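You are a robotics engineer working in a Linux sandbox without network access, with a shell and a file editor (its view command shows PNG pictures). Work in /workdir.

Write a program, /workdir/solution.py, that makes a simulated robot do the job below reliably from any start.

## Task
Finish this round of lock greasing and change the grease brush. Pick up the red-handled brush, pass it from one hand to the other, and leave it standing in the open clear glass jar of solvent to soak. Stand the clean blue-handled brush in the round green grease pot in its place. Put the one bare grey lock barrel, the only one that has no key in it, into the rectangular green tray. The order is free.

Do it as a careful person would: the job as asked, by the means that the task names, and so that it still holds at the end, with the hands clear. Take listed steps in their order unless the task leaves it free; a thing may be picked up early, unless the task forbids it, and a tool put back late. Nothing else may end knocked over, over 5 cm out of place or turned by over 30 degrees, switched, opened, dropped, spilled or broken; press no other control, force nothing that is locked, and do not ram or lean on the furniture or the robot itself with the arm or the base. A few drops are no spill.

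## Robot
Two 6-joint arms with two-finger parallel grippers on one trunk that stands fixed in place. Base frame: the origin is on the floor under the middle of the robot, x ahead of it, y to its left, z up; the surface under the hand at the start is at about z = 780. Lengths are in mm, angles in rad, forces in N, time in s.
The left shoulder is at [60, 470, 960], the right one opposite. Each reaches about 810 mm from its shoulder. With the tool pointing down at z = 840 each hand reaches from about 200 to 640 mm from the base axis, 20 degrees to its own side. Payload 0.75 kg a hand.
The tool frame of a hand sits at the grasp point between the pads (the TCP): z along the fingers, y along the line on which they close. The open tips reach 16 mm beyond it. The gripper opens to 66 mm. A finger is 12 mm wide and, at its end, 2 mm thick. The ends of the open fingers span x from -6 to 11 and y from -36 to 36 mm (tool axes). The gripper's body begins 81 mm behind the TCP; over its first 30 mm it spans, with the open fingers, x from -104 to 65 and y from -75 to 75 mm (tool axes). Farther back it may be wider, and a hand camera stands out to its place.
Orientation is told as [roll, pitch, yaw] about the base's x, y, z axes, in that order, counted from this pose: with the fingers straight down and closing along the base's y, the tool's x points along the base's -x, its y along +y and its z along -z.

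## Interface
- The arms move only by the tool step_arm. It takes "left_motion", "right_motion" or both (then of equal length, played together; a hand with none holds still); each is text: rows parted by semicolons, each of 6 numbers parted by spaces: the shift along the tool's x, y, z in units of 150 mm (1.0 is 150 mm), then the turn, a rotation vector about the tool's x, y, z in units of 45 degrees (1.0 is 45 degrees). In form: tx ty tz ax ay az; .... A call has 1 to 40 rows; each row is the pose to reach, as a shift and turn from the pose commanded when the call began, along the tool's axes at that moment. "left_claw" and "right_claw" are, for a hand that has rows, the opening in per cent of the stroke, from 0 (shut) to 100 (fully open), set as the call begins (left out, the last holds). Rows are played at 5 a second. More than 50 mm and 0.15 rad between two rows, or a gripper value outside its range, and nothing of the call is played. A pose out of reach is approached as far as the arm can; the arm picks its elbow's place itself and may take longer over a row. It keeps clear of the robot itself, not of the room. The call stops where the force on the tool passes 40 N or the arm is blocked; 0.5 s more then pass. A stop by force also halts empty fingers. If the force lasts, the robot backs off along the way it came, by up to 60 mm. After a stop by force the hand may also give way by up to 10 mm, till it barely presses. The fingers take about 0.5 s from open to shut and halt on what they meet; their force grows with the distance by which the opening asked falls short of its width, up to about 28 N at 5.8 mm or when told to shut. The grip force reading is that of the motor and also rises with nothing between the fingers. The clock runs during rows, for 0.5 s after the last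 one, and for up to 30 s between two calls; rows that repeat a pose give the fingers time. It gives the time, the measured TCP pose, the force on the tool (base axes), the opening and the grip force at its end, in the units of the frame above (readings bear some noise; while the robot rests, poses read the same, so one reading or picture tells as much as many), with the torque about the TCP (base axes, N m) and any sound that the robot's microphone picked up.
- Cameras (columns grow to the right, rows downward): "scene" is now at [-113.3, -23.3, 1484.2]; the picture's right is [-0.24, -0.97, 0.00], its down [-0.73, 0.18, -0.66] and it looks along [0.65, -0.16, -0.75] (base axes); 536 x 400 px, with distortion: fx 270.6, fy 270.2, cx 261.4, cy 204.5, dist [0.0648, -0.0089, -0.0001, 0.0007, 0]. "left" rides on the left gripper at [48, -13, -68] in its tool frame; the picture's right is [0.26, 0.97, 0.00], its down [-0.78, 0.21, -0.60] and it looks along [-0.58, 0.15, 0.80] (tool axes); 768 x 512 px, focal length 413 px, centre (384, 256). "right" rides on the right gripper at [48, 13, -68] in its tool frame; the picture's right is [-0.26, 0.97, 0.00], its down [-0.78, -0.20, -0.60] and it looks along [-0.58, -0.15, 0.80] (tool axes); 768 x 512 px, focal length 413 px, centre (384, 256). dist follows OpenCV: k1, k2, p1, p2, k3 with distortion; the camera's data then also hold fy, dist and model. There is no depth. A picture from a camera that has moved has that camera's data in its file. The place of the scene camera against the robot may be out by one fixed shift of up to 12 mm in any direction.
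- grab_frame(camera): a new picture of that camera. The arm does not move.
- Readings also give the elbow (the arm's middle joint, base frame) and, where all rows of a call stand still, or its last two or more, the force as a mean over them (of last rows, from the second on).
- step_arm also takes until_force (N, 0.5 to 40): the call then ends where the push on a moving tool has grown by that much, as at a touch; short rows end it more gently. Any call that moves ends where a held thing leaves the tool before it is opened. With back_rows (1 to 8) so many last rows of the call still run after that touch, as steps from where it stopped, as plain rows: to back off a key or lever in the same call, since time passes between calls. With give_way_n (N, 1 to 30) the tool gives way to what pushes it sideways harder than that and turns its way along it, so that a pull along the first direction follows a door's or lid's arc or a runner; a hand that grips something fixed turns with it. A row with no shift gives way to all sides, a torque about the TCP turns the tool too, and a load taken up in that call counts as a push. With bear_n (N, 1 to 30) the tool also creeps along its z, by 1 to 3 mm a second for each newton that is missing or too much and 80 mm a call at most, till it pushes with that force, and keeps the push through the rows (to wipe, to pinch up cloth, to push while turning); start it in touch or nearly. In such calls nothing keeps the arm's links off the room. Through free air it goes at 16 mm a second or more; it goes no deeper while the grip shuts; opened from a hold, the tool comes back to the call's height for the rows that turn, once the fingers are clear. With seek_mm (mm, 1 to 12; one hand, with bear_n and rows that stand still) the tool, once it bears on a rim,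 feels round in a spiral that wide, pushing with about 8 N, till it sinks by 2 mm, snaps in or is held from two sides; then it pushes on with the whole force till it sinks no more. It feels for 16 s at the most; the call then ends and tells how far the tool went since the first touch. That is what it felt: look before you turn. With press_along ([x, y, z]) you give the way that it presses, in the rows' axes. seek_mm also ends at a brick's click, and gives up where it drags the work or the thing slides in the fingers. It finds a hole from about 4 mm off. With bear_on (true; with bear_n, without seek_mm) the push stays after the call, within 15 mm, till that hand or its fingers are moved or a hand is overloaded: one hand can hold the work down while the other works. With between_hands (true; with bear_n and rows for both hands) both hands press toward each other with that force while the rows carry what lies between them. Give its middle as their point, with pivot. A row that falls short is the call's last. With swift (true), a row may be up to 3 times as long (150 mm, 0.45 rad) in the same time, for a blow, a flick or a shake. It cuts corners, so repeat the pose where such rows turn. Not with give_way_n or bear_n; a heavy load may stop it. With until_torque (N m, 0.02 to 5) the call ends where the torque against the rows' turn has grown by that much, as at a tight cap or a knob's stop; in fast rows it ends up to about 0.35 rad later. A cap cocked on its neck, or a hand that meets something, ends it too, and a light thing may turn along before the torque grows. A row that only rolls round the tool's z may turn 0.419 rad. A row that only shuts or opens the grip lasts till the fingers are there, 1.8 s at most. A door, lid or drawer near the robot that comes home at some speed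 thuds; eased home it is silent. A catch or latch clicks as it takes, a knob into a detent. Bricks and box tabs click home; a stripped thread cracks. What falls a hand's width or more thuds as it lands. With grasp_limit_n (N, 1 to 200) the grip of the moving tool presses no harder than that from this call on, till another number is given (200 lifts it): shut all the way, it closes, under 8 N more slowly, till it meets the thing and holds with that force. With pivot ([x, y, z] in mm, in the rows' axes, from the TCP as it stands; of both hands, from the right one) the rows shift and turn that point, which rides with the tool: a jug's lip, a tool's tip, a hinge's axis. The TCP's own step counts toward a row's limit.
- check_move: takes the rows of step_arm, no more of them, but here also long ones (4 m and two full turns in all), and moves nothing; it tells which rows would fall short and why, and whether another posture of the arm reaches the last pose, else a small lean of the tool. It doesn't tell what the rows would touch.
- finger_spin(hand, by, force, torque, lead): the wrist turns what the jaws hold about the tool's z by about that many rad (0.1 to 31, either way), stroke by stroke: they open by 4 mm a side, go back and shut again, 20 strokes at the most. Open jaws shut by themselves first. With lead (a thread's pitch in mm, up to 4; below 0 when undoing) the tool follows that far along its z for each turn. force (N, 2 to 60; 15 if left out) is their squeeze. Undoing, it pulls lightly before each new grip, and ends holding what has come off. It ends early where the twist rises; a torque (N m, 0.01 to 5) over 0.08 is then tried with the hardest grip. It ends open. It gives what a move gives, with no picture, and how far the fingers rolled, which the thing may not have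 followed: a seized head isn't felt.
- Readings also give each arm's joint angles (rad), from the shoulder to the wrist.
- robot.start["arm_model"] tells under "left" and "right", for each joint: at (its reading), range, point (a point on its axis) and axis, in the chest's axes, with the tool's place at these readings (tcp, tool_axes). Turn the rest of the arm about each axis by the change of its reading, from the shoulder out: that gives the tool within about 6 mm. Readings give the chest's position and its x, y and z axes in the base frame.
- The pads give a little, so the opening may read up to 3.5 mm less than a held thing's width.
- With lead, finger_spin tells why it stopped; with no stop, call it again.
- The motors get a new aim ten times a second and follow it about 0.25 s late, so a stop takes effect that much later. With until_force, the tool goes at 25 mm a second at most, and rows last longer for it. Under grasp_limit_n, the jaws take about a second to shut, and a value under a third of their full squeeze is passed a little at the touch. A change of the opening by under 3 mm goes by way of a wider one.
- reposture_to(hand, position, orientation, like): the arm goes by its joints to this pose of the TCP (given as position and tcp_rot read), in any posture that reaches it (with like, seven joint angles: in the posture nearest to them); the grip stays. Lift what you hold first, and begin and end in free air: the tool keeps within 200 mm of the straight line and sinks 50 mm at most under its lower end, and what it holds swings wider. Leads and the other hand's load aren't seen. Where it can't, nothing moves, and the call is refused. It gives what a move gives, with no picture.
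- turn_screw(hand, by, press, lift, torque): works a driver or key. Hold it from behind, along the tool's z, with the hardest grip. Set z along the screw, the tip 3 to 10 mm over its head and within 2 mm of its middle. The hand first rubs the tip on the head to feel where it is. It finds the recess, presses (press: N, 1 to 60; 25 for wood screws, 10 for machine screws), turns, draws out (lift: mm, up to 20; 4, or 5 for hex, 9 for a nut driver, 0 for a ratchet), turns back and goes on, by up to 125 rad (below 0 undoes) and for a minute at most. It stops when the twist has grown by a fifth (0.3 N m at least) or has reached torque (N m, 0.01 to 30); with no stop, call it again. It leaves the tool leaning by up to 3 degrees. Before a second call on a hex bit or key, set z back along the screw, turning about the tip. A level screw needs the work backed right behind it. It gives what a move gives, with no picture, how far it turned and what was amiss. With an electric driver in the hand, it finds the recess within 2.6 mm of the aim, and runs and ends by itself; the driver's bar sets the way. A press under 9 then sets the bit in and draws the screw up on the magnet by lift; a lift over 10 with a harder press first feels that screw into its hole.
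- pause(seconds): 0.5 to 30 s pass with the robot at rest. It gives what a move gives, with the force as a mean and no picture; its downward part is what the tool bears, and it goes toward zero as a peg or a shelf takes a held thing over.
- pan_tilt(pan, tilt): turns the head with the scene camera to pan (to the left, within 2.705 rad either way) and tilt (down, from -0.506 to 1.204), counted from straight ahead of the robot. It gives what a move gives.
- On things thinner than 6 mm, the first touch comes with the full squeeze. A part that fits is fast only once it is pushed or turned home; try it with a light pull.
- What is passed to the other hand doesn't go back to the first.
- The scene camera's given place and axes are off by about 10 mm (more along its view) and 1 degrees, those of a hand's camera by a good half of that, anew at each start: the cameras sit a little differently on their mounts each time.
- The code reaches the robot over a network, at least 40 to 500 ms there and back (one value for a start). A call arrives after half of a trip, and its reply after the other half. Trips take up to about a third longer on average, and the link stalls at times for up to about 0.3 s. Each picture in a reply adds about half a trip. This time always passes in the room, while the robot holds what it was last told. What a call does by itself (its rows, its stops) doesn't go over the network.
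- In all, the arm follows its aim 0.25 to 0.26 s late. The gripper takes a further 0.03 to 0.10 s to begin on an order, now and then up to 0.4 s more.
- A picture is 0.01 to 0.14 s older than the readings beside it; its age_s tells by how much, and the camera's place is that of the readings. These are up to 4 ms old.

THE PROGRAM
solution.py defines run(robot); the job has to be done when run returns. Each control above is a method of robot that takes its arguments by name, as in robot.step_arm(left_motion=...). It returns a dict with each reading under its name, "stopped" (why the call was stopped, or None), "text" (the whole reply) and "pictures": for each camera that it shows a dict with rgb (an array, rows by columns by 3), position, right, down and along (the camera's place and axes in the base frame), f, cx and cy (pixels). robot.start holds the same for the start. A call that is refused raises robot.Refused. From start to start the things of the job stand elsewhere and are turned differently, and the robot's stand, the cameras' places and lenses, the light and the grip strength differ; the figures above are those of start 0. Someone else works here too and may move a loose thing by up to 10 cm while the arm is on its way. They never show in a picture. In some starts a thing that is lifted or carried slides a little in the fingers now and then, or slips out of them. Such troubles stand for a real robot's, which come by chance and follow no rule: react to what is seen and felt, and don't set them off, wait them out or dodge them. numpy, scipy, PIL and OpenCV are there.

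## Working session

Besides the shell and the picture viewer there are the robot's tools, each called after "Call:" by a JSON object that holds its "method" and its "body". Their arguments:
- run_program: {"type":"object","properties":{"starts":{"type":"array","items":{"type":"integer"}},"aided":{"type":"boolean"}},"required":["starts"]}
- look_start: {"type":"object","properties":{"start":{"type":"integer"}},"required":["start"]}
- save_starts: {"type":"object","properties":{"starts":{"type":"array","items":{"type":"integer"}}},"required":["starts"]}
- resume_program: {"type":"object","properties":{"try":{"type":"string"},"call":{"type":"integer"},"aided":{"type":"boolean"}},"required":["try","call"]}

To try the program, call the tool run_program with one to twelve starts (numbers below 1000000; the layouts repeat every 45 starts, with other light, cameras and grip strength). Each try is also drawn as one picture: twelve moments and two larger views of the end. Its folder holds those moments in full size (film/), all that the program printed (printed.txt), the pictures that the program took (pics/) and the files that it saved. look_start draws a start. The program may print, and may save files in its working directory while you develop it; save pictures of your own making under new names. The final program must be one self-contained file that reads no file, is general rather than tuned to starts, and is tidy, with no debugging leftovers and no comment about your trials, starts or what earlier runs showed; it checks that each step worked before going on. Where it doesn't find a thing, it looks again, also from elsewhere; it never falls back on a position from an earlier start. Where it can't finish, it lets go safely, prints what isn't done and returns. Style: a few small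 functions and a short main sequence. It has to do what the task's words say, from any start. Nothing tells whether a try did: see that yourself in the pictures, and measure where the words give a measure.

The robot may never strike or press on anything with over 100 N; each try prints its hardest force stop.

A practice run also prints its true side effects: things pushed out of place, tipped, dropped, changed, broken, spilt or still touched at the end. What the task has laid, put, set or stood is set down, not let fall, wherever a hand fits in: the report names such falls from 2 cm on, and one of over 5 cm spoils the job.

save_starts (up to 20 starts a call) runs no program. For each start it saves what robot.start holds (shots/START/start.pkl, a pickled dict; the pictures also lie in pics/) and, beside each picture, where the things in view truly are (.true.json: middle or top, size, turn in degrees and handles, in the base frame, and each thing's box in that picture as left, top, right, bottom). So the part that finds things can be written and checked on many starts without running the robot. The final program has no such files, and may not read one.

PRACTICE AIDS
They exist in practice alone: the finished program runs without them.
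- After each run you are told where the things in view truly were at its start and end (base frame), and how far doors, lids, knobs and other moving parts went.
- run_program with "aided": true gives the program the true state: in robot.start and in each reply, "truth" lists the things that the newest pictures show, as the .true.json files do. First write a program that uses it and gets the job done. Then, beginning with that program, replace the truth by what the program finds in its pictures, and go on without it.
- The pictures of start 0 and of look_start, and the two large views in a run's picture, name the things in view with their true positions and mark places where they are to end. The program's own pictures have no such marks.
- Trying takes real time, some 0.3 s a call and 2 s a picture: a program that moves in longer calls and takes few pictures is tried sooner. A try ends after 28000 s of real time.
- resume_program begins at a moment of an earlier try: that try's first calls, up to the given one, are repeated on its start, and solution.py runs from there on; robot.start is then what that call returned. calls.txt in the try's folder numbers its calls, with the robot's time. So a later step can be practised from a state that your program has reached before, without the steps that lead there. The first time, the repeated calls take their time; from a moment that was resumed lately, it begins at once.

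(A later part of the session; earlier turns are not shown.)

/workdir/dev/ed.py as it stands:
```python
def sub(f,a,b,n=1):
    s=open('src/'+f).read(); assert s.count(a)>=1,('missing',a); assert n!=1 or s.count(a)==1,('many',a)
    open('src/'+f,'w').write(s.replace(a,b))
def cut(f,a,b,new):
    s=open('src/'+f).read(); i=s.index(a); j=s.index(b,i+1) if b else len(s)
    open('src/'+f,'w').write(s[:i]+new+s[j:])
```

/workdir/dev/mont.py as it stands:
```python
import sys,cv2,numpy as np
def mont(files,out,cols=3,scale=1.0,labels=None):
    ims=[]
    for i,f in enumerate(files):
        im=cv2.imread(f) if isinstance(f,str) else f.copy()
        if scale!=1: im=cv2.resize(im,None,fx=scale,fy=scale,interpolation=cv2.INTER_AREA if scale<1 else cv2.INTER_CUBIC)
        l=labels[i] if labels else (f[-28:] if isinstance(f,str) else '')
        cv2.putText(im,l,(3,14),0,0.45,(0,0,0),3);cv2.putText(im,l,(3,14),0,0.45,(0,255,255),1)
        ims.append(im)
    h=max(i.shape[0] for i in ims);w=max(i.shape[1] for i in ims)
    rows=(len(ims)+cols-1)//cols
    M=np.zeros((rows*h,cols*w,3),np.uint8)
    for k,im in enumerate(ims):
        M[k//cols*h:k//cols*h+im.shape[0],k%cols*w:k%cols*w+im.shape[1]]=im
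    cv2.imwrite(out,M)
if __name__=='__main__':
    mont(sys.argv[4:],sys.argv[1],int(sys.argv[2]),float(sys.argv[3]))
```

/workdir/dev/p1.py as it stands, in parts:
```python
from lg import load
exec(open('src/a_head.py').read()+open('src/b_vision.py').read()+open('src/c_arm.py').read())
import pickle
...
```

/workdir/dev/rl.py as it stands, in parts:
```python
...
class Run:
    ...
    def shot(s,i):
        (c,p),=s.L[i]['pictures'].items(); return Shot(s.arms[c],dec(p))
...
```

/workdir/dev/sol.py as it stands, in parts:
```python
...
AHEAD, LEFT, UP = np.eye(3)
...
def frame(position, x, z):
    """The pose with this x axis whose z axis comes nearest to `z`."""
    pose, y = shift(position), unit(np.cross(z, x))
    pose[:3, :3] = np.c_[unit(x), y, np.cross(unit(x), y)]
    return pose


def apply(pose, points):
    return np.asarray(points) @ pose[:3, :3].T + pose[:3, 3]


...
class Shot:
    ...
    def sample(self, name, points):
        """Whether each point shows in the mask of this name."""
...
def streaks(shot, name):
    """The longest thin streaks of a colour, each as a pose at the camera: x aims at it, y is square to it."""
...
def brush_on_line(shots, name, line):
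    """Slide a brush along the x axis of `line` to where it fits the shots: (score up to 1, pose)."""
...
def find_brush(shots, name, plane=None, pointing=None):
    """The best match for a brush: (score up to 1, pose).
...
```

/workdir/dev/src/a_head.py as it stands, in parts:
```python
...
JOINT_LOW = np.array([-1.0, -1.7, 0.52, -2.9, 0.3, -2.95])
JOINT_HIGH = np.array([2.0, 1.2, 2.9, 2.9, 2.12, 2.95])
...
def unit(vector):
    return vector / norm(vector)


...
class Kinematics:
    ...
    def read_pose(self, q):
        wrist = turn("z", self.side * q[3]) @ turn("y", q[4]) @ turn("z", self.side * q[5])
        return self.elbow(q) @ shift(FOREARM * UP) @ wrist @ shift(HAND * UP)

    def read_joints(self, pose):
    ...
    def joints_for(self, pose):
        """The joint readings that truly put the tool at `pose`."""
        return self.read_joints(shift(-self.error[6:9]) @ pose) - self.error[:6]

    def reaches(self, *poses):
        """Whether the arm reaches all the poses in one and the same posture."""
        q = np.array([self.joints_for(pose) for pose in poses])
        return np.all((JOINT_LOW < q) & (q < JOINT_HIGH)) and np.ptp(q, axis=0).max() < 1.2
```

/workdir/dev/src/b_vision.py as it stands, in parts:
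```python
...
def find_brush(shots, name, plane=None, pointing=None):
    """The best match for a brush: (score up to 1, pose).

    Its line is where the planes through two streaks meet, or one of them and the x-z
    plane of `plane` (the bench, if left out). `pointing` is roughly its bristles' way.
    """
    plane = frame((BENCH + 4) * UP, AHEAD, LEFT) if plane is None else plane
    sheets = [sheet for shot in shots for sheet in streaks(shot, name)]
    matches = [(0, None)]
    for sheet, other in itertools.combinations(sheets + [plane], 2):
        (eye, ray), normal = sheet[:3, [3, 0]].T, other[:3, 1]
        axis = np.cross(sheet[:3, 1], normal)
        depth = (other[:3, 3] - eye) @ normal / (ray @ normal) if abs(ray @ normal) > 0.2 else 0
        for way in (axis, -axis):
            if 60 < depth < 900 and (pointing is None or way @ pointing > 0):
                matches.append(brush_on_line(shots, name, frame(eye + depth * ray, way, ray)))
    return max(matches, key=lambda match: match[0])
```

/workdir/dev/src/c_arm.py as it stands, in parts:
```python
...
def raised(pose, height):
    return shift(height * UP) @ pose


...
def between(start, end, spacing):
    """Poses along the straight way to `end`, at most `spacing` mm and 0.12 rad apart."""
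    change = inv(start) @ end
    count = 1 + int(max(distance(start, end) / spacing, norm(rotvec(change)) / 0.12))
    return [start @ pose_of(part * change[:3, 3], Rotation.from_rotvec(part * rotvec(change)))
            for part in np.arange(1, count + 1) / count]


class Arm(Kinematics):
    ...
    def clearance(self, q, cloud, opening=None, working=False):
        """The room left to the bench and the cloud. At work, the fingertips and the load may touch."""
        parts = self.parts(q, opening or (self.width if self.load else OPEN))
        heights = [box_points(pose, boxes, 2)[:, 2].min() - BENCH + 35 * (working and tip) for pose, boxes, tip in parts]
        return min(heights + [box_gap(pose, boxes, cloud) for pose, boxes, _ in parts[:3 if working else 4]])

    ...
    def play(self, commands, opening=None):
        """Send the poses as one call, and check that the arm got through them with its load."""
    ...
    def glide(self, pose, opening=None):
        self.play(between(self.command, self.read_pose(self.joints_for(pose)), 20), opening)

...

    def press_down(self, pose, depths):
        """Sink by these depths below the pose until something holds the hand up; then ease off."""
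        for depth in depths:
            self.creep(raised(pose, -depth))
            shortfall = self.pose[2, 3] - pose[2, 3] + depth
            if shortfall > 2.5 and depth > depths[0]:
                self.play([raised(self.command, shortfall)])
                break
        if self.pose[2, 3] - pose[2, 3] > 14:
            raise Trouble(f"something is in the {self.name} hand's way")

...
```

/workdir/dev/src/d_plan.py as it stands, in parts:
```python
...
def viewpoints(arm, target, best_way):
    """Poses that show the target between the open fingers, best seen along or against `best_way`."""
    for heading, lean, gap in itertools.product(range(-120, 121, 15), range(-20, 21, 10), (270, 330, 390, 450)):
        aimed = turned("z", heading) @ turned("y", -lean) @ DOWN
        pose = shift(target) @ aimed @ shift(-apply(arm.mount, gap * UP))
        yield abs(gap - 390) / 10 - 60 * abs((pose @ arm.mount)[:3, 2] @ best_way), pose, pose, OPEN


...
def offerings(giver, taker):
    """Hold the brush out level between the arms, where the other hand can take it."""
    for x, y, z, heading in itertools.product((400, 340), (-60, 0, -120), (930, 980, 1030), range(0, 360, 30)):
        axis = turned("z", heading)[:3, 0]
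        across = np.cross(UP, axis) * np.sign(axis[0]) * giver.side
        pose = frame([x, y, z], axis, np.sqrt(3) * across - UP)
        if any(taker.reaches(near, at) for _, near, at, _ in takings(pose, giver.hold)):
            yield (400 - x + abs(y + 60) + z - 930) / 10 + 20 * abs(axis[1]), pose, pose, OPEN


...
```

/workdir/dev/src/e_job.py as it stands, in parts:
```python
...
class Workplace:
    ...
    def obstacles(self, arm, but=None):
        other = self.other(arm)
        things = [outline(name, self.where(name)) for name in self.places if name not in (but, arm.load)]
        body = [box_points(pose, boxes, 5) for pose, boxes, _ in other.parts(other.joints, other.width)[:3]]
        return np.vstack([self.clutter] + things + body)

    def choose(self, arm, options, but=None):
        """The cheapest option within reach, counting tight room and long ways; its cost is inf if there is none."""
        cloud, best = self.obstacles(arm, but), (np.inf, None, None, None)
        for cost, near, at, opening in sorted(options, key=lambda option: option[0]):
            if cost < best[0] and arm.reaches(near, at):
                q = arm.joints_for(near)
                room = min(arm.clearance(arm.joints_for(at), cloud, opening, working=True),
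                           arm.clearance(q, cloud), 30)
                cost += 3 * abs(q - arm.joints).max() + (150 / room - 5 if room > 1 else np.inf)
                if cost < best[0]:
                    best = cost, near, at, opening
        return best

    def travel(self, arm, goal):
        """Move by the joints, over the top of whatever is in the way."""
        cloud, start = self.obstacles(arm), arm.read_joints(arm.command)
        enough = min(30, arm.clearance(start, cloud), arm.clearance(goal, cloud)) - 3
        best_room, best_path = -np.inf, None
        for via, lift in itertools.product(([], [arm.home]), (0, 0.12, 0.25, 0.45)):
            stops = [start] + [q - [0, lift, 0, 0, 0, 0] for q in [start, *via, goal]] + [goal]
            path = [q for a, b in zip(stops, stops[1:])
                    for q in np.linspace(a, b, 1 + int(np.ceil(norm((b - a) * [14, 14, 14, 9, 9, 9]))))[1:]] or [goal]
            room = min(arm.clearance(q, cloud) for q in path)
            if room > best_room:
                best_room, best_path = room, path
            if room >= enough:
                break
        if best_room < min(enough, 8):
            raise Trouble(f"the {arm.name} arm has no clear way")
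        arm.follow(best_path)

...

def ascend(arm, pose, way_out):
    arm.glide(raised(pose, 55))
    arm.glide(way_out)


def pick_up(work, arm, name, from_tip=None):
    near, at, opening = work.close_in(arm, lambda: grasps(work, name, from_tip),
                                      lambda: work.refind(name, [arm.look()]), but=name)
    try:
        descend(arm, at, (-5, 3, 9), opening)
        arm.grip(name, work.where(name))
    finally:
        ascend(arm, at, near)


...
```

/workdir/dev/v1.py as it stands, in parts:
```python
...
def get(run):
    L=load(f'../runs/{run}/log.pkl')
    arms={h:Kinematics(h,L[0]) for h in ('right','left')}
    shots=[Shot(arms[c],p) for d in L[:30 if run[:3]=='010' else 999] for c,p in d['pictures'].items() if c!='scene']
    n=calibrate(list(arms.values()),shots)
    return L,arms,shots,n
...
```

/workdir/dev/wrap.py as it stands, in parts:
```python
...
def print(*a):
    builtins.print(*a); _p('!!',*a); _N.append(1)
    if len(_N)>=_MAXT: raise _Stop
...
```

View /workdir/runs/014_start0/film.png

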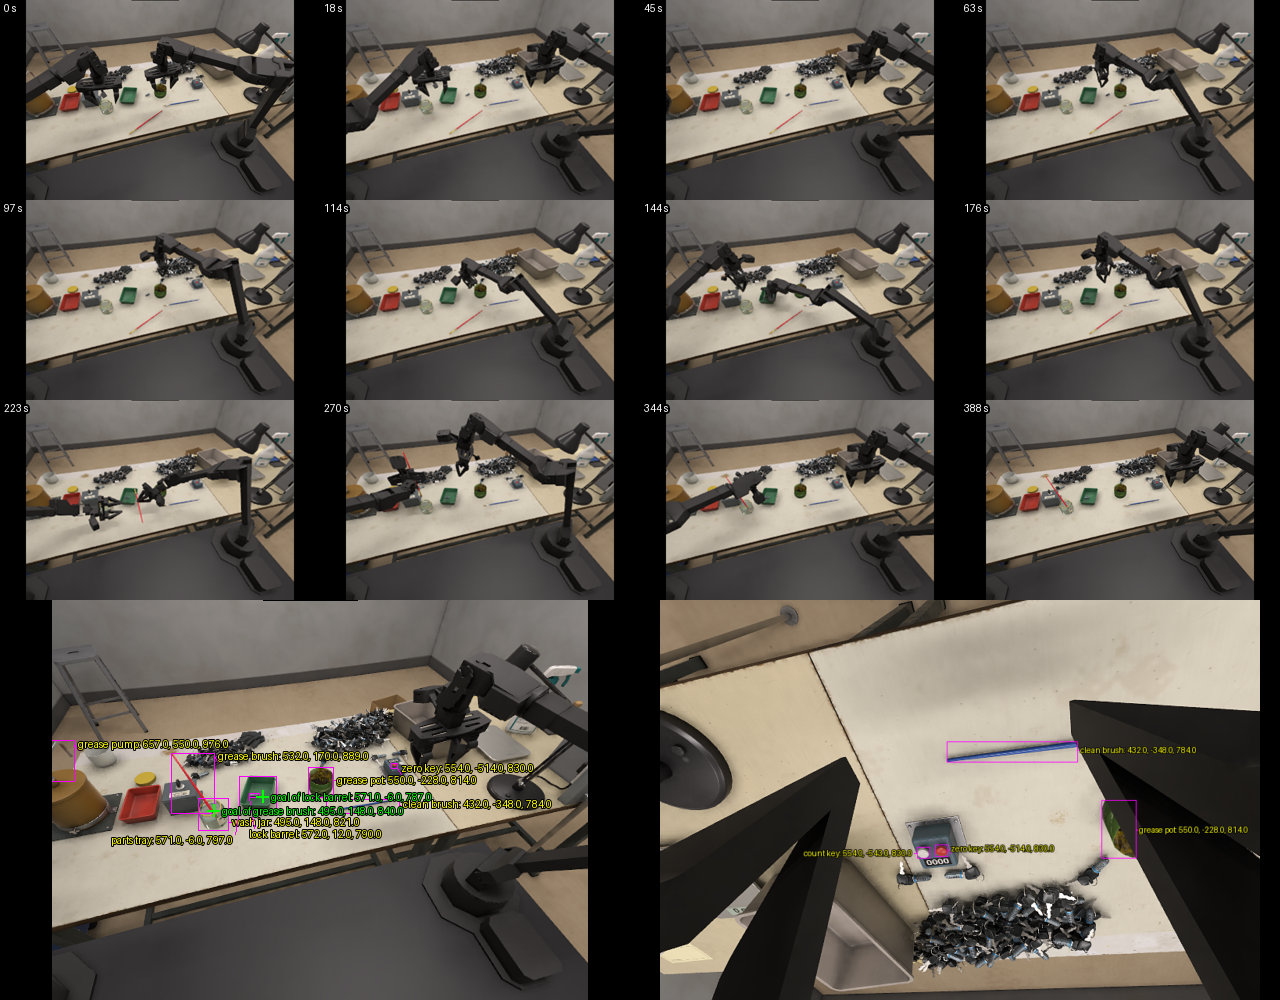

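```bash
cd /workdir; grep -v "o66\|PIC" runs/014_start1/out.txt | cut -c1-230; cd dev; python3 rl.py 4m 0.5 014_start0 112 113; grep PIC ../runs/014_start0/out.txt | tr '\n' ' '
```

```text
  calibrate 1441 (array([ 0.1,  0.1,  0.1, -0.3, -1.3, -1.8]), array([ 0.3, -1.9,  1.1,  5.8, -4.6, -3.6]), array([-0.2,  0.3,  0.4])) (array([ 0.7,  0.2, -0.2, -2.7, -0.7,  0.1]), array([-0.3,  1.9,  0.3, -1. , -0.9, -6.1]), arra
  find red brush 12 0.9 (array([ 352.5, -156.8,  784.1]), 75, 0) true ([350.0, -156.0, 784.0], 75.0, 0, [780.0, 788.0]) 0.3s
  find blue brush 12 0.87 (array([ 455.6, -246. ,  784. ]), 90, 0) true ([453.0, -244.0, 784.0], 90.0, 0, [780.0, 788.0]) 0.3s
  find jar 12 0.93 (array([582., 231., 780.]), 0, 0) true ([578.0, 232.0, 821.0], -61.0, 0, [780.0, 863.0]) 0.4s
  find pot 12 0.95 (array([ 567., -194.,  780.]), 0, 0) true ([562.0, -192.0, 814.0], 14.0, 0, [780.0, 848.0]) 0.4s
  find tray 12 0.97 (array([636.,  94., 780.]), 0, 0) true ([632.0, 96.0, 797.0], 177.0, 0, [780.0, 815.0]) 1.1s
  find barrel 12 0.84 (array([570., -38., 786.]), 115, 0) true ([566.0, -36.0, 786.0], 112.0, 88, [779.0, 794.0]) 2.3s
  choose left barrel_grasps 66.3 [565.6 -31.4 792.7] x[ 2.6 -7.8  5.6] z[ 3.7 -4.6 -8.1] 36 0.0s
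  choose right barrel_grasps 40.7 [568.2 -38.8 796.1] x[-8.2 -3.8 -4.2] z[ 3.8  1.8 -9.1] 52 0.0s
== pick_up left barrel
  choose left barrel_grasps 66.3 [565.6 -31.4 792.7] x[ 2.6 -7.8  5.6] z[ 3.7 -4.6 -8.1] 36 0.0s
  find barrel 1 0.92 (array([570., -38., 786.]), 110, 0) true ([566.0, -36.0, 786.0], 112.0, 88, [779.0, 794.0]) 0.6s
  choose left barrel_grasps inf None None 0.0s
!! Looking again: the left hand has no reach or room for its next step.
  find red brush 12 0.91 (array([ 352.6, -156.7,  784.1]), 75, 0) true ([350.0, -156.0, 784.0], 75.0, 0, [780.0, 788.0]) 0.4s
  find blue brush 12 0.86 (array([ 455.2, -246.1,  784. ]), 90, 0) true ([453.0, -244.0, 784.0], 90.0, 0, [780.0, 788.0]) 0.3s
  find jar 12 0.86 (array([582., 231., 780.]), 0, 0) true ([578.0, 232.0, 821.0], -61.0, 0, [780.0, 863.0]) 0.5s
  find pot 12 0.9 (array([ 567., -194.,  780.]), 0, 0) true ([562.0, -192.0, 814.0], 14.0, 0, [780.0, 848.0]) 0.4s
  find tray 12 0.95 (array([638.,  96., 780.]), 0, 0) true ([632.0, 96.0, 797.0], 177.0, 0, [780.0, 815.0]) 1.1s
  find barrel 12 0.86 (array([570., -38., 786.]), 110, 0) true ([566.0, -36.0, 786.0], 112.0, 88, [779.0, 794.0]) 2.3s
  choose left barrel_grasps inf None None 0.0s
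  choose right barrel_grasps 39.4 [568.2 -38.7 796.1] x[-8.5 -3.1 -4.2] z[ 4.   1.4 -9.1] 52 0.0s
== pick_up right barrel
  choose right barrel_grasps 39.4 [568.2 -38.7 796.1] x[-8.5 -3.1 -4.2] z[ 4.   1.4 -9.1] 52 0.0s
  find barrel 1 0.88 (array([570., -38., 786.]), 115, 0) true ([566.0, -36.0, 786.0], 112.0, 88, [779.0, 794.0]) 0.6s
  choose right barrel_grasps 37.3 [568.2 -38.8 796.1] x[-8.2 -3.8 -4.2] z[ 3.8  1.8 -9.1] 52 0.0s
73 r t182.3 n4 o52 [566.1 -38.  837.4] low39.3 lag [-2.2  0.8  1.3] 0.2 F [-26. -22.  -0.] w 52.1    
74 r t183.3 n2  [568.8 -36.4 822.6] low24.4 lag [0.6 2.4 8.5] 0.5 F [5. 5. 5.] w 52.1    
75 r t185.1 n5  [567.9 -38.8 798.2] low0.1 lag [0.3 2.5 5.6] 0.4 F [-8. -6.  3.] w 52.1    
76 r t186.0 n2  [569.2 -37.8 798. ] low-0.2 lag [ 1.3  3.6 10.4] 0.7 F [14. 14. 11.] w 52.2    
77 r t186.8 n1  [569.1 -37.9 798.1] low-0.0 lag [1.2 3.5 5.7] 0.7 F [-3. -1.  8.] w 52.0    
78 r t188.2 n3 o0 [570.8 -40.2 798. ] low-0.2 lag [2.8 1.2 5.6] 0.4 F [-8. -9.  5.] w 32.6    
79 r t189.3 n3  [564.9 -44.5 819.6] low21.3 lag [ -3.4  -5.6 -31.4] 2.9 F [-2. -3. -9.] w 32.6    ([562.0, -43.0, 808.0], 78.0, 86, [800.0, 817.0])
80 r t190.5 n3  [522.2 -61.4 851.6] low53.4 lag [ -0.6  -1.3 -22.7] 2.1 F [21. 19. -3.] w 32.6    ([519.0, -60.0, 840.0], 84.0, 87, [832.0, 849.0])
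== lay_on_bench right
  choose right set_downs 155.6 [321.2   2.2 798. ] x[-4.8 -8.8 -0. ] z[  0.   0. -10.] 40.6 0.1s
81 r t193.0 n9  [311.2 -18.3 878.4] low82.2 lag [  2.1   1.4 -14.6] 1.5 F [13. 21. -3.] w 32.6    ([306.0, -21.0, 868.0], 67.0, 86, [858.0, 879.0])
82 r t194.4 n4  [321.2  -0.5 841.3] low45.2 lag [-0.1 -2.7  3.2] 0.6 F [-12. -21.   3.] w 32.6    ([315.0, -3.0, 831.0], 68.0, 86, [821.0, 842.0])
83 r t195.3 n2  [323.8   4.6 823.4] low27.2 lag [2.5 2.3 7.3] 0.7 F [3. 4. 6.] w 32.6    ([318.0, 2.0, 813.0], 68.0, 87, [803.0, 824.0])
84 r t196.7 n4  [322.3   2.9 805. ] low9.0 lag [3.7 3.  8.3] 1.0 F [4. 5. 5.] w 32.6    ([316.0, 1.0, 795.0], 67.0, 87, [785.0, 805.0])
85 r t197.9 n3  [321.7   2.2 796.7] low0.7 lag [4.2 3.  9.9] 1.3 F [ 3.  2. 10.] w 32.5    ([316.0, 0.0, 787.0], 67.0, 87, [777.0, 797.0])
86 r t198.9 n2  [321.9   2.5 796.5] low0.4 lag [ 4.8  3.4 16.4] 1.6 F [-11. -20.  14.] w 32.5    ([316.0, 0.0, 787.0], 66.0, 87, [777.0, 797.0])
87 r t199.7 n1  [321.8   2.6 796.6] low0.5 lag [ 4.7  3.5 10. ] 1.6 F [ -7. -13.   5.] w 32.5    ([316.0, 0.0, 787.0], 66.0, 88, [777.0, 797.0])
88 r t200.8 n2 o38 [323.    1.4 795.1] low-0.9 lag [5.9 2.3 8.5] 1.3 F [ -4. -10.   6.] w 38.0    
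89 r t202.3 n2 o41 [321.6   2.1 795.3] low-0.7 lag [4.5 2.9 8.7] 1.3 F [-2. -5.  6.] w 40.7    
90 r t203.7 n4  [319.6  -2.  831. ] low34.8 lag [ -1.7  -4.1 -21.9] 2.5 F [ 5.  6. -7.] w 39.9    
91 r t204.8 n3  [310.7 -18.8 877.7] low81.6 lag [  1.6   0.9 -15.3] 1.2 F [12. 21. -3.] w 39.9    
  choose left barrel_grasps 3.9 [324.3   1.1 794.4] x[-8.8  4.8  0. ] z[-2.  -3.7 -9.1] 36 0.0s
  choose right barrel_grasps 24.5 [322.4   2.9 794.3] x[-4.6 -8.5  2.6] z[-1.3 -2.3 -9.7] 52 0.0s
== pick_up left barrel
  choose left barrel_grasps 3.9 [324.3   1.1 794.4] x[-8.8  4.8  0. ] z[-2.  -3.7 -9.1] 36 0.0s
  find barrel 1 0.93 (array([322.,   0., 786.]), 155, 0) true ([317.0, 2.0, 786.0], 64.0, 88, [776.0, 797.0]) 0.5s
  choose left barrel_grasps 1.5 [324.3  -1.1 796. ] x[-9.1  4.2 -0. ] z[  0.  -0. -10.] 36 0.0s
97 l t220.4 n4 o36 [322.   -0.  839.2] low43.0 lag [-2.3  1.   3.2] 0.6 F [-11.  20.   2.] w 36.3    
98 l t221.4 n2  [324.9  -4.  821.8] low25.7 lag [ 0.7 -2.9  7.8] 0.5 F [ 2. -6.  5.] w 36.3    
99 l t223.0 n5  [325.8  -1.1 800.6] low4.5 lag [ 2.2 -3.   7.4] 0.8 F [ 3. -6.  6.] w 36.3    
100 l t223.9 n2  [325.3  -0.9 798.4] low2.3 lag [ 3.2 -2.9 12.8] 1.1 F [ 1. -3. 12.] w 35.9    
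101 l t224.8 n1  [325.4  -0.8 798.4] low2.3 lag [ 3.3 -2.8  7.3] 1.1 F [ 2. -2.  6.] w 36.0    
102 l t226.1 n3 o0 [324.5  -1.4 798.6] low2.6 lag [ 2.4 -3.4  7.5] 1.1 F [-5.  8.  5.] w 12.2    
103 l t227.5 n4  [321.9   4.8 828.9] low32.7 lag [ -2.4   5.8 -21.9] 2.2 F [ -2.   3. -10.] w 12.2    ([314.0, 10.0, 818.0], 68.0, 89, [807.0, 828.0])
104 l t228.7 n3  [304.2   9.7 876.1] low80.0 lag [  2.6   0.1 -14.8] 1.1 F [ 11. -22.  -2.] w 12.2    ([296.0, 14.0, 865.0], 68.0, 88, [854.0, 875.0])
== put_in_tray left
  choose left set_downs 46.8 [635.2  88.9 799.7] x[-5.6 -8.3 -0. ] z[ 4.2 -2.8 -8.7] 20.2 1.4s
105 l t233.4 n14  [590.   86.2 884.6] low87.7 lag [-4.3  0.  -1.3] 0.8 F [-21.  16.   0.] w 12.1    ([588.0, 82.0, 876.0], 149.0, 88, [867.0, 886.0])
  choose right viewpoints -37.3 [488.6 -68.7 990.4] x[-4.9 -8.5 -1.7] z[ 0.9  1.5 -9.8] 66 0.0s
  find tray 1 0.92 (array([638., 102., 780.]), 0, 0) true ([632.0, 96.0, 797.0], 177.0, 0, [780.0, 815.0]) 0.3s
  choose left set_downs 43.6 [635.8 106.4 800.1] x[-5.4 -8.4 -0. ] z[ 3.6 -2.3 -9.1] 20.1 1.3s
109 l t243.9 n4  [596.5  98.3 889.4] low92.3 lag [-2.7 -1.8  0.5] 0.7 F [-28.  18.  -3.] w 12.1    ([594.0, 94.0, 881.0], 151.0, 88, [871.0, 891.0])
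110 l t245.3 n4  [634.2 104.4 839.5] low42.4 lag [-1.6 -2.  -0.5] 0.7 F [-30.  18.  -1.] w 12.1    ([631.0, 101.0, 831.0], 151.0, 88, [821.0, 841.0])
111 l t246.2 n2  [635.2 103.4 824.2] low27.1 lag [-0.6 -3.   6.1] 0.6 F [ 7. -5.  5.] w 12.1    ([633.0, 100.0, 816.0], 151.0, 88, [806.0, 825.0])
112 l t247.6 n4  [635.7 105.8 803.5] low6.4 lag [-0.7 -3.6  3.5] 0.7 F [ 8. -5.  4.] w 12.1    ([633.0, 102.0, 795.0], 151.0, 87, [785.0, 805.0])
113 l t248.6 n2  [636.7 105.2 802.1] low5.0 lag [ 0.2 -4.8  8.5] 0.8 F [ 9. -5.  8.] w 12.1    ([634.0, 102.0, 794.0], 151.0, 87, [784.0, 804.0])
114 l t249.3 n1  [636.9 105.2 801.8] low4.8 lag [ 0.4 -4.8  3.2] 0.9 F [ 29. -19.   5.] w 12.1    ([635.0, 102.0, 794.0], 151.0, 87, [784.0, 804.0])
115 l t251.3 n2 o18 [638.1 104.5 804.9] low6.7 lag [ 1.6 -5.5  6.3] 1.0 F [-12.   8.   0.] w 17.7    
116 l t253.2 n2 o20 [638.4 104.4 807.3] low8.6 lag [ 1.9 -5.6  8.7] 0.9 F [-26.  16.   0.] w 19.8    
117 l t254.4 n3  [629.5 109.9 823.7] low25.1 lag [ -6.2   3.5 -31.2] 2.8 F [-5.  3. -8.] w 19.8    
118 l t255.6 n3  [597.6 101.7 866.1] low67.5 lag [ -1.7   1.6 -22.7] 2.2 F [ 30. -20.  -1.] w 19.8    
  choose left viewpoints -44.9 [ 480.1  190.1 1036.5] x[-7.1  7.1 -0. ] z[  0.  -0. -10.] 66 0.0s
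  find tray 1 0.98 (array([632.,  98., 780.]), 0, 0) true ([615.0, 475.0, 797.0], 178.0, 0, [780.0, 815.0]) 0.3s
  find barrel 1 0.91 (array([640., 100., 786.]), 55, 0) true ([632.0, 103.0, 790.0], 151.0, 88, [780.0, 801.0]) 0.5s
  choose left brush_grasps 44.2 [ 361.1 -124.4  793.9] x[ 2.2  8.4 -5. ] z[-1.3 -4.9 -8.6] 32 0.0s
  choose right brush_grasps 7.0 [ 357.2 -139.2  794.1] x[ 2.5  9.7 -0. ] z[ -0.  -0. -10.] 32 0.0s
== pick_up right red brush 110
  choose right brush_grasps 7.0 [ 357.2 -139.2  794.1] x[ 2.5  9.7 -0. ] z[ -0.  -0. -10.] 32 0.0s
  find red brush 1 0.79 (array([ 352.2, -159. ,  784. ]), 75, 0) true ([350.0, -156.0, 784.0], 75.0, 0, [780.0, 788.0]) 0.0s
  choose right brush_grasps 0.1 [ 356.7 -141.6  794. ] x[2.5 9.7 0. ] z[  0.   0. -10.] 32 0.0s
131 r t292.0 n4 o32 [ 358.7 -137.   842.1] low45.9 lag [2.  4.5 8. ] 0.9 F [3. 4. 6.] w 32.1    
132 r t293.0 n2  [ 359.6 -136.9  818.3] low22.2 lag [2.9 4.7 6.3] 0.7 F [2. 2. 7.] w 32.1    
133 r t294.6 n5  [ 355.6 -142.   800.5] low4.4 lag [1.8 4.2 7.7] 1.1 F [2. 3. 6.] w 32.1    
134 r t295.5 n2  [ 355.1 -143.3  795.6] low-0.4 lag [ 0.1  2.5 12.3] 1.0 F [-11. -11.  15.] w 31.9    
135 r t296.3 n1  [ 355.1 -143.3  795.7] low-0.4 lag [0.1 2.6 7.8] 1.0 F [-11. -10.   7.] w 31.9    
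136 r t297.6 n3 o0 [ 356.8 -144.2  795.7] low-0.4 lag [1.8 1.7 7.8] 0.7 F [-10. -11.   7.] w 6.3    
137 r t299.0 n4  [ 353.8 -146.4  835.4] low39.1 lag [ -3.   -4.8 -13.5] 1.8 F [ -2.  -2. -10.] w 6.3    ([347.0, -158.0, 823.0], 75.0, 0, [819.0, 828.0])
138 r t300.2 n3  [ 361.6 -122.2  876.6] low80.4 lag [ -1.5  -4.8 -12.3] 1.5 F [-3. -4. -8.] w 6.3    ([355.0, -134.0, 865.0], 75.0, 0, [861.0, 869.0])
== hand_over right
  choose right offerings 4.3 [400. -60. 930.] x[10.  0.  0.] z[ 0.   8.7 -5. ] 66 0.2s
140 r t305.1 n16  [399.3 -58.8 918.6] low127.6 lag [ -0.6   1.3 -11.4] 1.2 F [15.  9. -6.] w 6.3    ([382.0, -47.0, 913.0], 0.0, 59, [904.0, 921.0])
  choose left takings 1.2 [349.1 -45.4 914.3] x[10.   0.1 -0.1] z[ 0.1 -9.7 -2.5] 66 0.0s
  find red brush 1 0.61 (array([376.7, -52.8, 915.1]), 0, 1) true ([382.0, -48.0, 914.0], -1.0, 59, [905.0, 922.0]) 0.0s
  hold [108.   -0.    6.9] x[10. -0. -0.] z[ 0.  0. 10.]
  choose left takings -5.5 [339.2 -49.6 917.6] x[10.   0.1 -0.1] z[ 0.  -8.7 -4.9] 66 0.0s
145 l t319.1 n4  [338.1 -10.5 939. ] low122.3 lag [-1.   4.2  1.9] 0.3 F [-9. 11.  3.] w 65.9    
146 l t320.8 n6  [339.2 -37.9 925.1] low108.5 lag [-0.9  2.9  2.1] 0.3 F [-10.  14.   2.] w 65.9    
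147 l t322.0 n3  [340.2 -48.9 917.8] low101.2 lag [0.  3.6 2.3] 0.3 F [-9. 14.  4.] w 65.9    
148 l t323.6 n3 o0 [340.4 -49.8 918.4] low129.5 lag [0.2 2.7 2.9] 0.6 F [-8. 12.  3.] w 2.3    
149 r t324.5 n2 o12 [399.9 -59.9 921.2] low127.7 lag [ 0.   0.2 -8.8] 1.0 F [ 7.  5. -6.] w 12.1    
151 r t327.4 n5  [ 403.  -135.2  960.5] low144.1 lag [ 2.3  2.7 -6.4] 0.7 F [14.  8. -4.] w 65.2    
== stand_in left jar
  choose left standings 10.5 [611.  231.  950.1] x[-1.4  0.  -9.9] z[ 9.9  0.  -1.4] 66 0.0s
154 l t342.4 n24  [507.1 173.6 965.2] low171.4 lag [ -0.4  -2.8 -12.5] 1.7 F [ 14. -12.  -1.] w 2.1    ([490.0, 132.0, 958.0], -106.0, 160, [933.0, 983.0])
155 l t346.6 n18  [ 600.5  232.1 1081.3] low290.6 lag [-0.1  1.1  4.2] 1.3 F [-0.  1.  5.] w 2.1    ([591.0, 233.0, 1036.0], -169.0, 94, [905.0, 1166.0])
  choose right viewpoints inf None None 0.0s
!! Looking again: the right hand has no reach or room for its next step.
4 PIC left 6 PIC left 8 PIC left 10 PIC left 13 PIC left 15 PIC left 19 PIC right 21 PIC right 23 PIC right 25 PIC right 28 PIC right 30 PIC right 35 PIC right 48 PIC left 66 PIC right 72 PIC right 87 PIC left 102 PIC right 106 PIC right 112 PIC right 113 PIC left 119 PIC left 124 PIC left 126 PIC left 128 PIC left 130 PIC left 133 PIC left 135 PIC left 139 PIC right 141 PIC right 143 PIC right 145 PIC right 148 PIC right 150 PIC right 
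```

View /workdir/pics/m1.png

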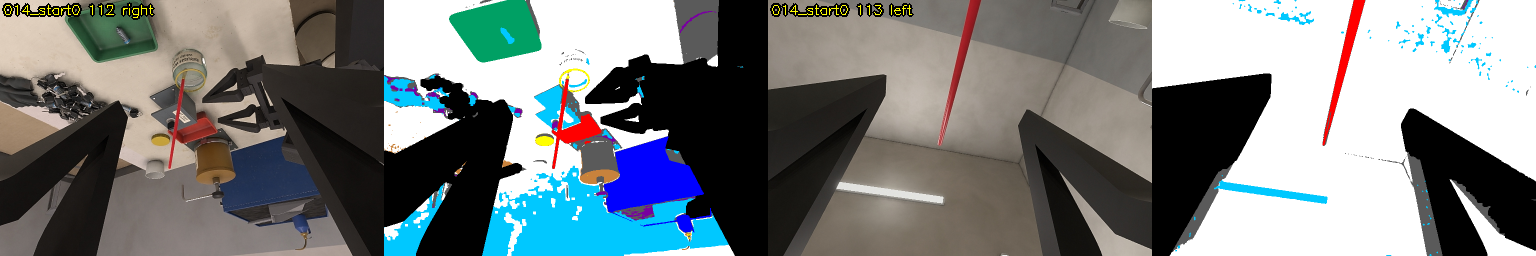

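```bash
cd /workdir/dev; cat > t1.py <<'E'
from rl import *
R=Run('014_start0')
for i,d in enumerate(R.L):
    if i>=108:
        for t in d.get('truth') or []:
            if t['name']=='grease brush': print(i,d['call'],d.get('time_s'),t['centre'],t['yaw'],t['tilt'])
shots=[R.shot(112),R.shot(113)]
sh=[s for x in shots for s in streaks(x,'red brush')]
print(len(sh))
for sheet,other in itertools.combinations(sh,2):
    (eye, ray), normal = sheet[:3, [3, 0]].T, other[:3, 1]
    axis = np.cross(sheet[:3, 1], normal)
    depth=(other[:3, 3] - eye) @ normal / (ray @ normal)
    print(ray@normal,depth,[ (round(s,2),P[:3,3],P[:3,0]) for s,P in [brush_on_line(shots,'red brush',frame(eye+depth*ray,w,ray)) for w in (axis,-axis)]])
E
python3 t1.py; python3 rl.py 4 0.5 014_start0 124 126 128 130 133 135 139 141 143 145 148 150
```

```text
108 step_arm 279.6 [522.0, 147.0, 914.0] 177.0 94
109 step_arm 281.0 [528.0, 148.0, 913.0] 180.0 96
110 step_arm 282.6 [528.0, 148.0, 913.0] 180.0 96
111 step_arm 284.4 [528.0, 148.0, 913.0] 180.0 96
112 grab_frame None [528.0, 148.0, 913.0] 180.0 96
113 grab_frame None [528.0, 148.0, 913.0] 180.0 96
114 step_arm 291.2 [528.0, 148.0, 913.0] 180.0 96
115 step_arm 293.6 [528.0, 148.0, 913.0] 180.0 96
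116 step_arm 299.1 [528.0, 148.0, 913.0] 180.0 96
117 step_arm 304.8 [528.0, 148.0, 913.0] 180.0 96
118 step_arm 306.2 [528.0, 148.0, 913.0] 180.0 96
119 grab_frame None [528.0, 148.0, 913.0] 180.0 96
120 step_arm 312.3 [528.0, 148.0, 913.0] 180.0 96
121 step_arm 313.7 [528.0, 148.0, 913.0] 180.0 96
122 step_arm 314.9 [528.0, 148.0, 913.0] 180.0 96
123 step_arm 318.5 [528.0, 148.0, 913.0] 180.0 96
124 grab_frame None [528.0, 148.0, 913.0] 180.0 96
125 step_arm 323.7 [528.0, 148.0, 913.0] 180.0 96
126 grab_frame None [528.0, 148.0, 913.0] 180.0 96
127 step_arm 327.6 [532.0, 170.0, 889.0] -147.0 125
128 grab_frame None [532.0, 170.0, 889.0] -147.0 125
129 step_arm 331.3 [532.0, 170.0, 889.0] -147.0 125
130 grab_frame None [532.0, 170.0, 889.0] -147.0 125
131 step_arm 337.4 [532.0, 170.0, 889.0] -147.0 125
132 step_arm 339.6 [532.0, 170.0, 889.0] -147.0 125
133 grab_frame None [532.0, 170.0, 889.0] -147.0 125
134 step_arm 343.8 [532.0, 170.0, 889.0] -147.0 125
135 grab_frame None [532.0, 170.0, 889.0] -147.0 125
136 step_arm 349.9 [532.0, 170.0, 889.0] -147.0 125
137 step_arm 351.9 [532.0, 170.0, 889.0] -147.0 125
138 step_arm 355.5 [532.0, 170.0, 889.0] -147.0 125
139 grab_frame None [532.0, 170.0, 889.0] -147.0 125
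140 step_arm 359.7 [532.0, 170.0, 889.0] -147.0 125
141 grab_frame None [532.0, 170.0, 889.0] -147.0 125
142 step_arm 363.8 [532.0, 170.0, 889.0] -147.0 125
143 grab_frame None [532.0, 170.0, 889.0] -147.0 125
144 step_arm 367.5 [532.0, 170.0, 889.0] -147.0 125
145 grab_frame None [532.0, 170.0, 889.0] -147.0 125
146 step_arm 373.7 [532.0, 170.0, 889.0] -147.0 125
147 step_arm 375.9 [532.0, 170.0, 889.0] -147.0 125
148 grab_frame None [532.0, 170.0, 889.0] -147.0 125
149 step_arm 380.0 [532.0, 170.0, 889.0] -147.0 125
150 grab_frame None [532.0, 170.0, 889.0] -147.0 125
151 step_arm 386.1 [532.0, 170.0, 889.0] -147.0 125
152 step_arm 387.9 [532.0, 170.0, 889.0] -147.0 125
2
-0.63829830389764 422.9425317610935 [(np.float64(0.61), array([501.7, 151. , 787.6]), array([-0.2,  0. , -1. ])), (np.float64(0.61), array([ 557.5,  150.1, 1085.4]), array([ 0.2, -0. ,  1. ]))]
```

View /workdir/pics/m1.png

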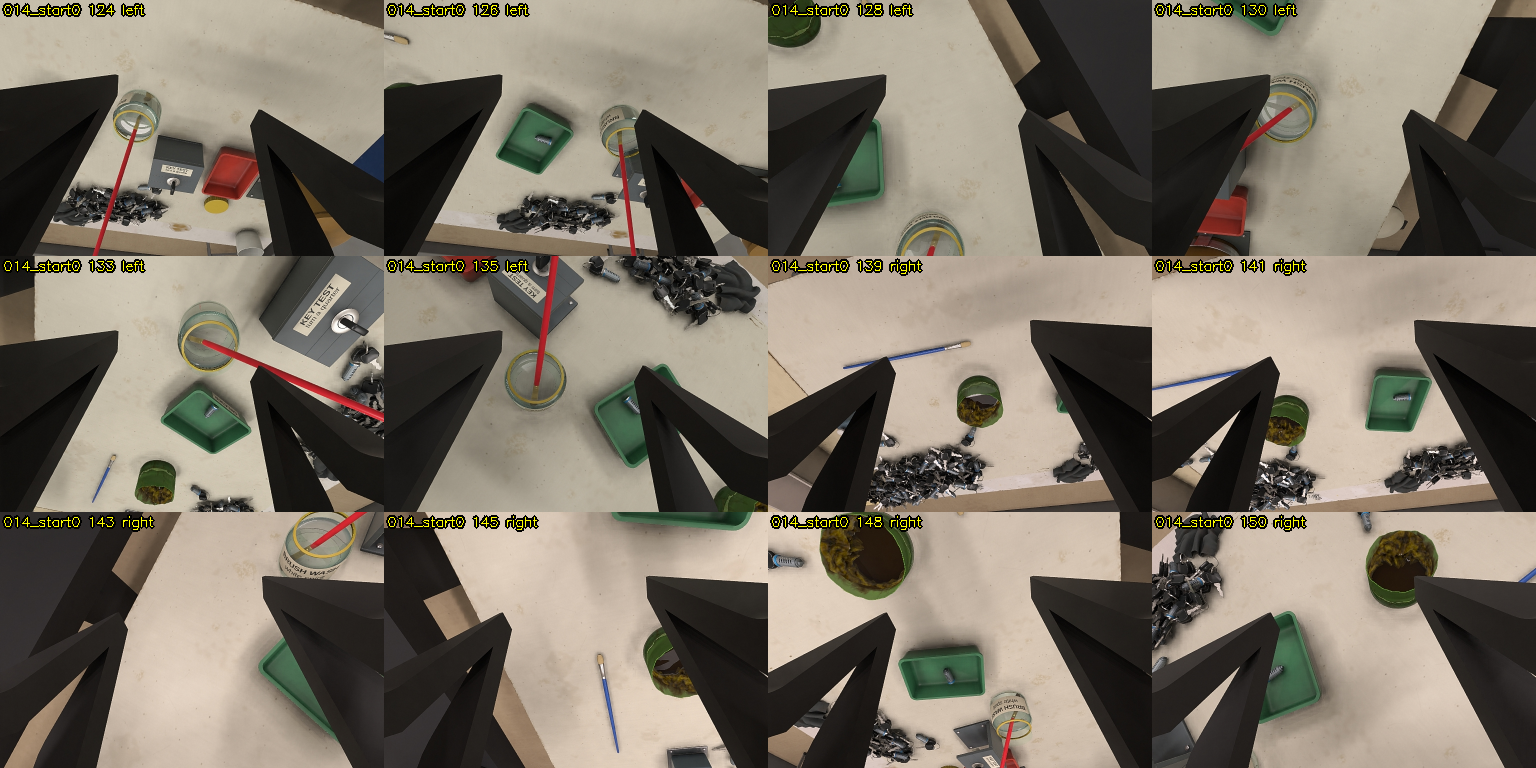

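```bash
cd /workdir/dev; cat > t1.py <<'E'
from rl import *
R=Run('014_start0')
ids=[124,126,128,130,133,135,139,141,143,145,148,150]
shots=[R.shot(i) for i in ids]
for sub in (shots,shots[2:]):
    s,P=find_brush(sub,'red brush'); print(s,P[:3,3],P[:3,0],apply(P,[-130,0,0]))
pts=apply(P,np.outer(np.arange(-280,10,6),AHEAD))
for i,s in zip(ids,shots):
    print(i,''.join('#' if c else '.' if v else ' ' for c,v in zip(s.sample('red brush',pts),s.sample('seen',pts))))
E
python3 t1.py
```

```text
0.12499422663275024 [ 593.5  148.2 1209.8] [ 0.3 -0.   1. ] [ 560.5  149.4 1084.1]
0.653237729073817 [ 610.9  230.2 1033.5] [0.5 0.3 0.8] [548.4 187.6 927.7]
124 ........#................................        
126 ............. ......................             
128 ....##                                           
130 ....#############                                
133 ...#################################             
135 ....#########################                    
139                                                  
141                                                  
143 ....##########                                   
145                                                  
148 ....#.##############                             
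150                                                  
```

```bash
cd /workdir/dev; python3 - <<'E'
from ed import *
cut('a_head.py','    def reaches(self, *poses):',None,'''    def slack(self, *poses):
        """How far the joints stay from their ends, in rad; not above 0 unless one posture reaches all the poses."""
        q = np.array([self.joints_for(pose) for pose in poses])
        return min(np.min(q - JOINT_LOW), np.min(JOINT_HIGH - q), 1.2 - np.ptp(q, axis=0).max())


''')
sub('d_plan.py','any(taker.reaches(near, at) for','any(taker.slack(near, at) > 0.15 for')
cut('e_job.py','    def choose(self','    def travel(','''    def choose(self, arm, options, but=None):
        """The cheapest option, counting strain, tight room and long ways; its cost is inf if there is none."""
        cloud, best = self.obstacles(arm, but), (np.inf, None, None, None)
        for cost, near, at, opening in sorted(options, key=lambda option: option[0]):
            slack = arm.slack(near, at) if cost < best[0] else 0
            if slack <= 0:
                continue
            q = arm.joints_for(near)
            cost += 2 / (slack + 0.03) + 3 * abs(q - arm.joints).max()
            if cost < best[0]:
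                room = min(arm.clearance(arm.joints_for(at), cloud, opening, working=True), arm.clearance(q, cloud), 30)
                cost += 150 / room - 5 if room > 1 else np.inf
            if cost < best[0]:
                best = cost, near, at, opening
        return best

''')
sub('b_vision.py','''        for way in (axis, -axis):
            if 60 < depth < 900 and (pointing is None or way @ pointing > 0):
''','''        for way in (unit(axis), -unit(axis)) if 60 < depth < 900 else ():
            if way[2] < 0.3 if pointing is None else way @ pointing > 0.5:
''')
sub('d_plan.py','range(-20, 21, 10), (270, 330, 390, 450)):','range(-20, 31, 10), range(270, 631, 60)):')
sub('c_arm.py','''    def press_down(self''','''    def hoist(self, height):
        """Rise by the shoulder alone, so that nothing is dragged along while that joint sticks."""
        q = self.read_joints(self.command)
        q[1] -= height / norm((self.command[:3, 3] - self.shoulder)[:2])
        self.play(between(self.command, self.read_pose(q), 15))

    def press_down(self''')
sub('e_job.py','''def ascend(arm, pose, way_out):
    arm.glide(raised(pose, 55))
''','''def ascend(arm, way_out):
    arm.hoist(55)
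''')
sub('e_job.py','ascend(arm, at, near)','ascend(arm, near)',2)
E
./build.sh; cd ..; python3 dev/layouts.py | cut -c1-200 | head -47
```

```text
978 sol.py
  0 R341,-83,117 B432,-348,88 J495,148 P550,-228 L566,-136,112 T579,-3,161 K610,246  z 780.0
  1 R350,-156,75 B453,-244,90 J578,232 P562,-192 L566,-36,112 T632,96,177  z 780.0
  2 R411,-212,-88 B302,-123,-77 J388,147 P544,-272 L566,-86,112 T556,125,122  z 780.0
  3 R273,-101,-91 B436,-198,90 J435,165 P521,-344 L566,-136,112 T592,0,12 K610,246  z 780.0
  4 R349,-178,66 B474,-85,-99 J423,171 P529,-290 L566,-86,112 T601,97,-132  z 780.0
  5 R371,-48,108 B418,131,-2 J488,270 P512,20 L616,114,112 T673,285,140 K660,496  z 780.0
  6 R343,-161,-94 B478,-253,-94 J472,179 P575,-396 L616,-185,112 T649,-79,98  z 780.0
  7 R292,-76,76 B408,-159,88 J470,312 P545,-209 L566,-36,112 T652,89,99 K610,346  z 780.0
  8 R380,-209,90 B322,-246,87 J573,126 P466,-225 L566,-136,112 T607,-32,-158  z 780.0
  9 R318,-249,-95 B437,-163,99 J639,88 P551,-347 L566,-186,112 T610,-73,22 K610,196  z 780.0
 10 R310,-213,88 B412,-237,91 J428,89 P517,-339 L566,-136,112 T602,-25,177 K610,246  z 780.0
 11 R299,-250,93 B427,-182,-66 J560,92 P572,-362 L566,-186,112 T643,-59,75 K610,196  z 780.0
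 12 R331,-92,92 B456,-98,-95 J419,229 P556,-150 L566,-36,112 T652,140,-77  z 780.0
 13 R292,-158,103 B443,32,-72 J492,262 P546,-242 L566,-36,112 T652,68,-94  z 780.0
 14 R363,-188,-104 B440,-109,90 J414,260 P526,-206 L566,-36,112 T645,87,6 K610,346  z 780.0
 15 R321,-119,90 B415,-187,91 J454,98 P527,-297 L566,-136,112 T631,71,-88 K610,246  z 780.0
 16 R293,-185,-86 B457,-92,-94 J561,148 P570,-352 L566,-136,112 T620,-19,43 K610,246  z 780.0
 17 R304,-193,-86 B424,-256,77 J527,135 P548,-227 L566,-136,112 T578,-53,1 K610,246  z 780.0
 18 R272,-209,-91 B336,-128,-80 J504,138 P572,-315 L566,-136,112 T662,-126,70 K610,246  z 780.0
 19 R335,-68,-83 B457,-209,95 J422,42 P550,-320 L566,-136,112 T638,-31,10 K610,246  z 780.0
 20 R387,-285,93 B441,-111,-88 J442,244 P572,-267 L566,-136,112 T581,-33,7 K610,246  z 780.0
 21 R381,-77,100 B440,-109,90 J440,316 P538,-251 L566,-36,112 T625,59,174 K610,346  z 780.0
 22 R296,-77,-74 B428,-170,82 J505,222 P515,-274 L566,-136,112 T582,10,-52 K610,246  z 780.0
 23 R353,-134,118 B471,-162,97 J648,92 P518,-362 L566,-186,112 T639,-77,19 K610,196  z 780.0
 24 R334,-154,123 B491,-13,-106 J414,303 P533,-228 L566,-36,112 T622,90,-85 K610,346  z 780.0
 25 R315,-233,77 B425,-259,79 J391,176 P563,-235 L566,-136,112 T608,-2,93 K610,246  z 780.0
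 26 R312,-60,-96 B428,-162,-84 J441,166 P520,-209 L566,-36,112 T642,116,99 K610,346  z 780.0
 27 R315,-266,70 B425,-172,81 J403,29 P512,-429 L566,-186,112 T607,72,22 K610,196  z 780.0
 28 R365,-211,-93 B404,-62,-87 J458,188 P506,-279 L566,-86,112 T627,120,93  z 780.0
 29 R345,-203,122 B450,-139,-84 J457,104 P557,-326 L566,-136,112 T616,-21,87 K610,246  z 780.0
 30 R375,-69,47 B457,-303,64 J560,273 P595,-295 L616,-86,112 T642,76,115 K660,296  z 780.0
 31 R354,-268,-63 B458,-95,-93 J496,180 P538,-267 L566,-136,112 T665,-127,177 K610,246  z 780.0
 32 R356,-162,89 B410,-179,-89 J500,163 P559,-259 L566,-136,112 T660,-100,79 K610,246  z 780.0
 33 R296,-137,97 B456,-128,-96 J460,76 P501,-328 L566,-136,112 T638,65,29 K610,246  z 780.0
 34 R340,-57,-79 B422,-120,-91 J463,256 P510,-273 L566,-136,112 T591,20,-59 K610,246  z 780.0
 35 R422,-180,-76 B333,-177,82 J383,168 P575,-259 L566,-86,112 T621,34,-150  z 780.0
 36 R389,-106,-97 B480,-141,-87 J385,159 P552,-241 L566,-136,112 T612,-26,100  z 780.0
 37 R342,-105,-114 B439,-146,85 J403,199 P560,-150 L566,-36,112 T644,153,-82  z 780.0
 38 R378,52,81 B432,119,-86 J556,334 P545,-58 L566,64,112 T658,153,-85  z 780.0
 39 R368,-140,103 B434,-126,-89 J585,108 P527,-284 L566,-136,112 T551,-26,19 K610,246  z 780.0
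 40 R429,-3,180 B490,-159,90 J459,270 P596,-171 L616,-86,112 T625,104,-55 K660,296  z 780.0
 41 R369,-19,-66 B474,-214,87 J501,165 P611,-264 L616,-136,112 T609,-15,-35  z 780.0
 42 R349,-242,-65 B441,-226,-93 J579,78 P542,-287 L566,-186,112 T563,-75,-91 K610,196  z 780.0
 43 R380,-75,-101 B429,-238,-174 J504,189 P619,-241 L616,-135,112 T600,-14,-159  z 780.0
 44 R294,-138,91 B337,-182,92 J416,175 P479,-246 L566,-136,112 T555,91,-76 K610,246  z 780.0
 45 R341,-83,117 B432,-348,88 J495,148 P550,-228 L566,-136,112 T579,-3,161 K610,246  z 780.0
 46 R350,-156,75 B453,-244,90 J578,232 P562,-192 L566,-36,112 T632,96,177  z 780.0
```

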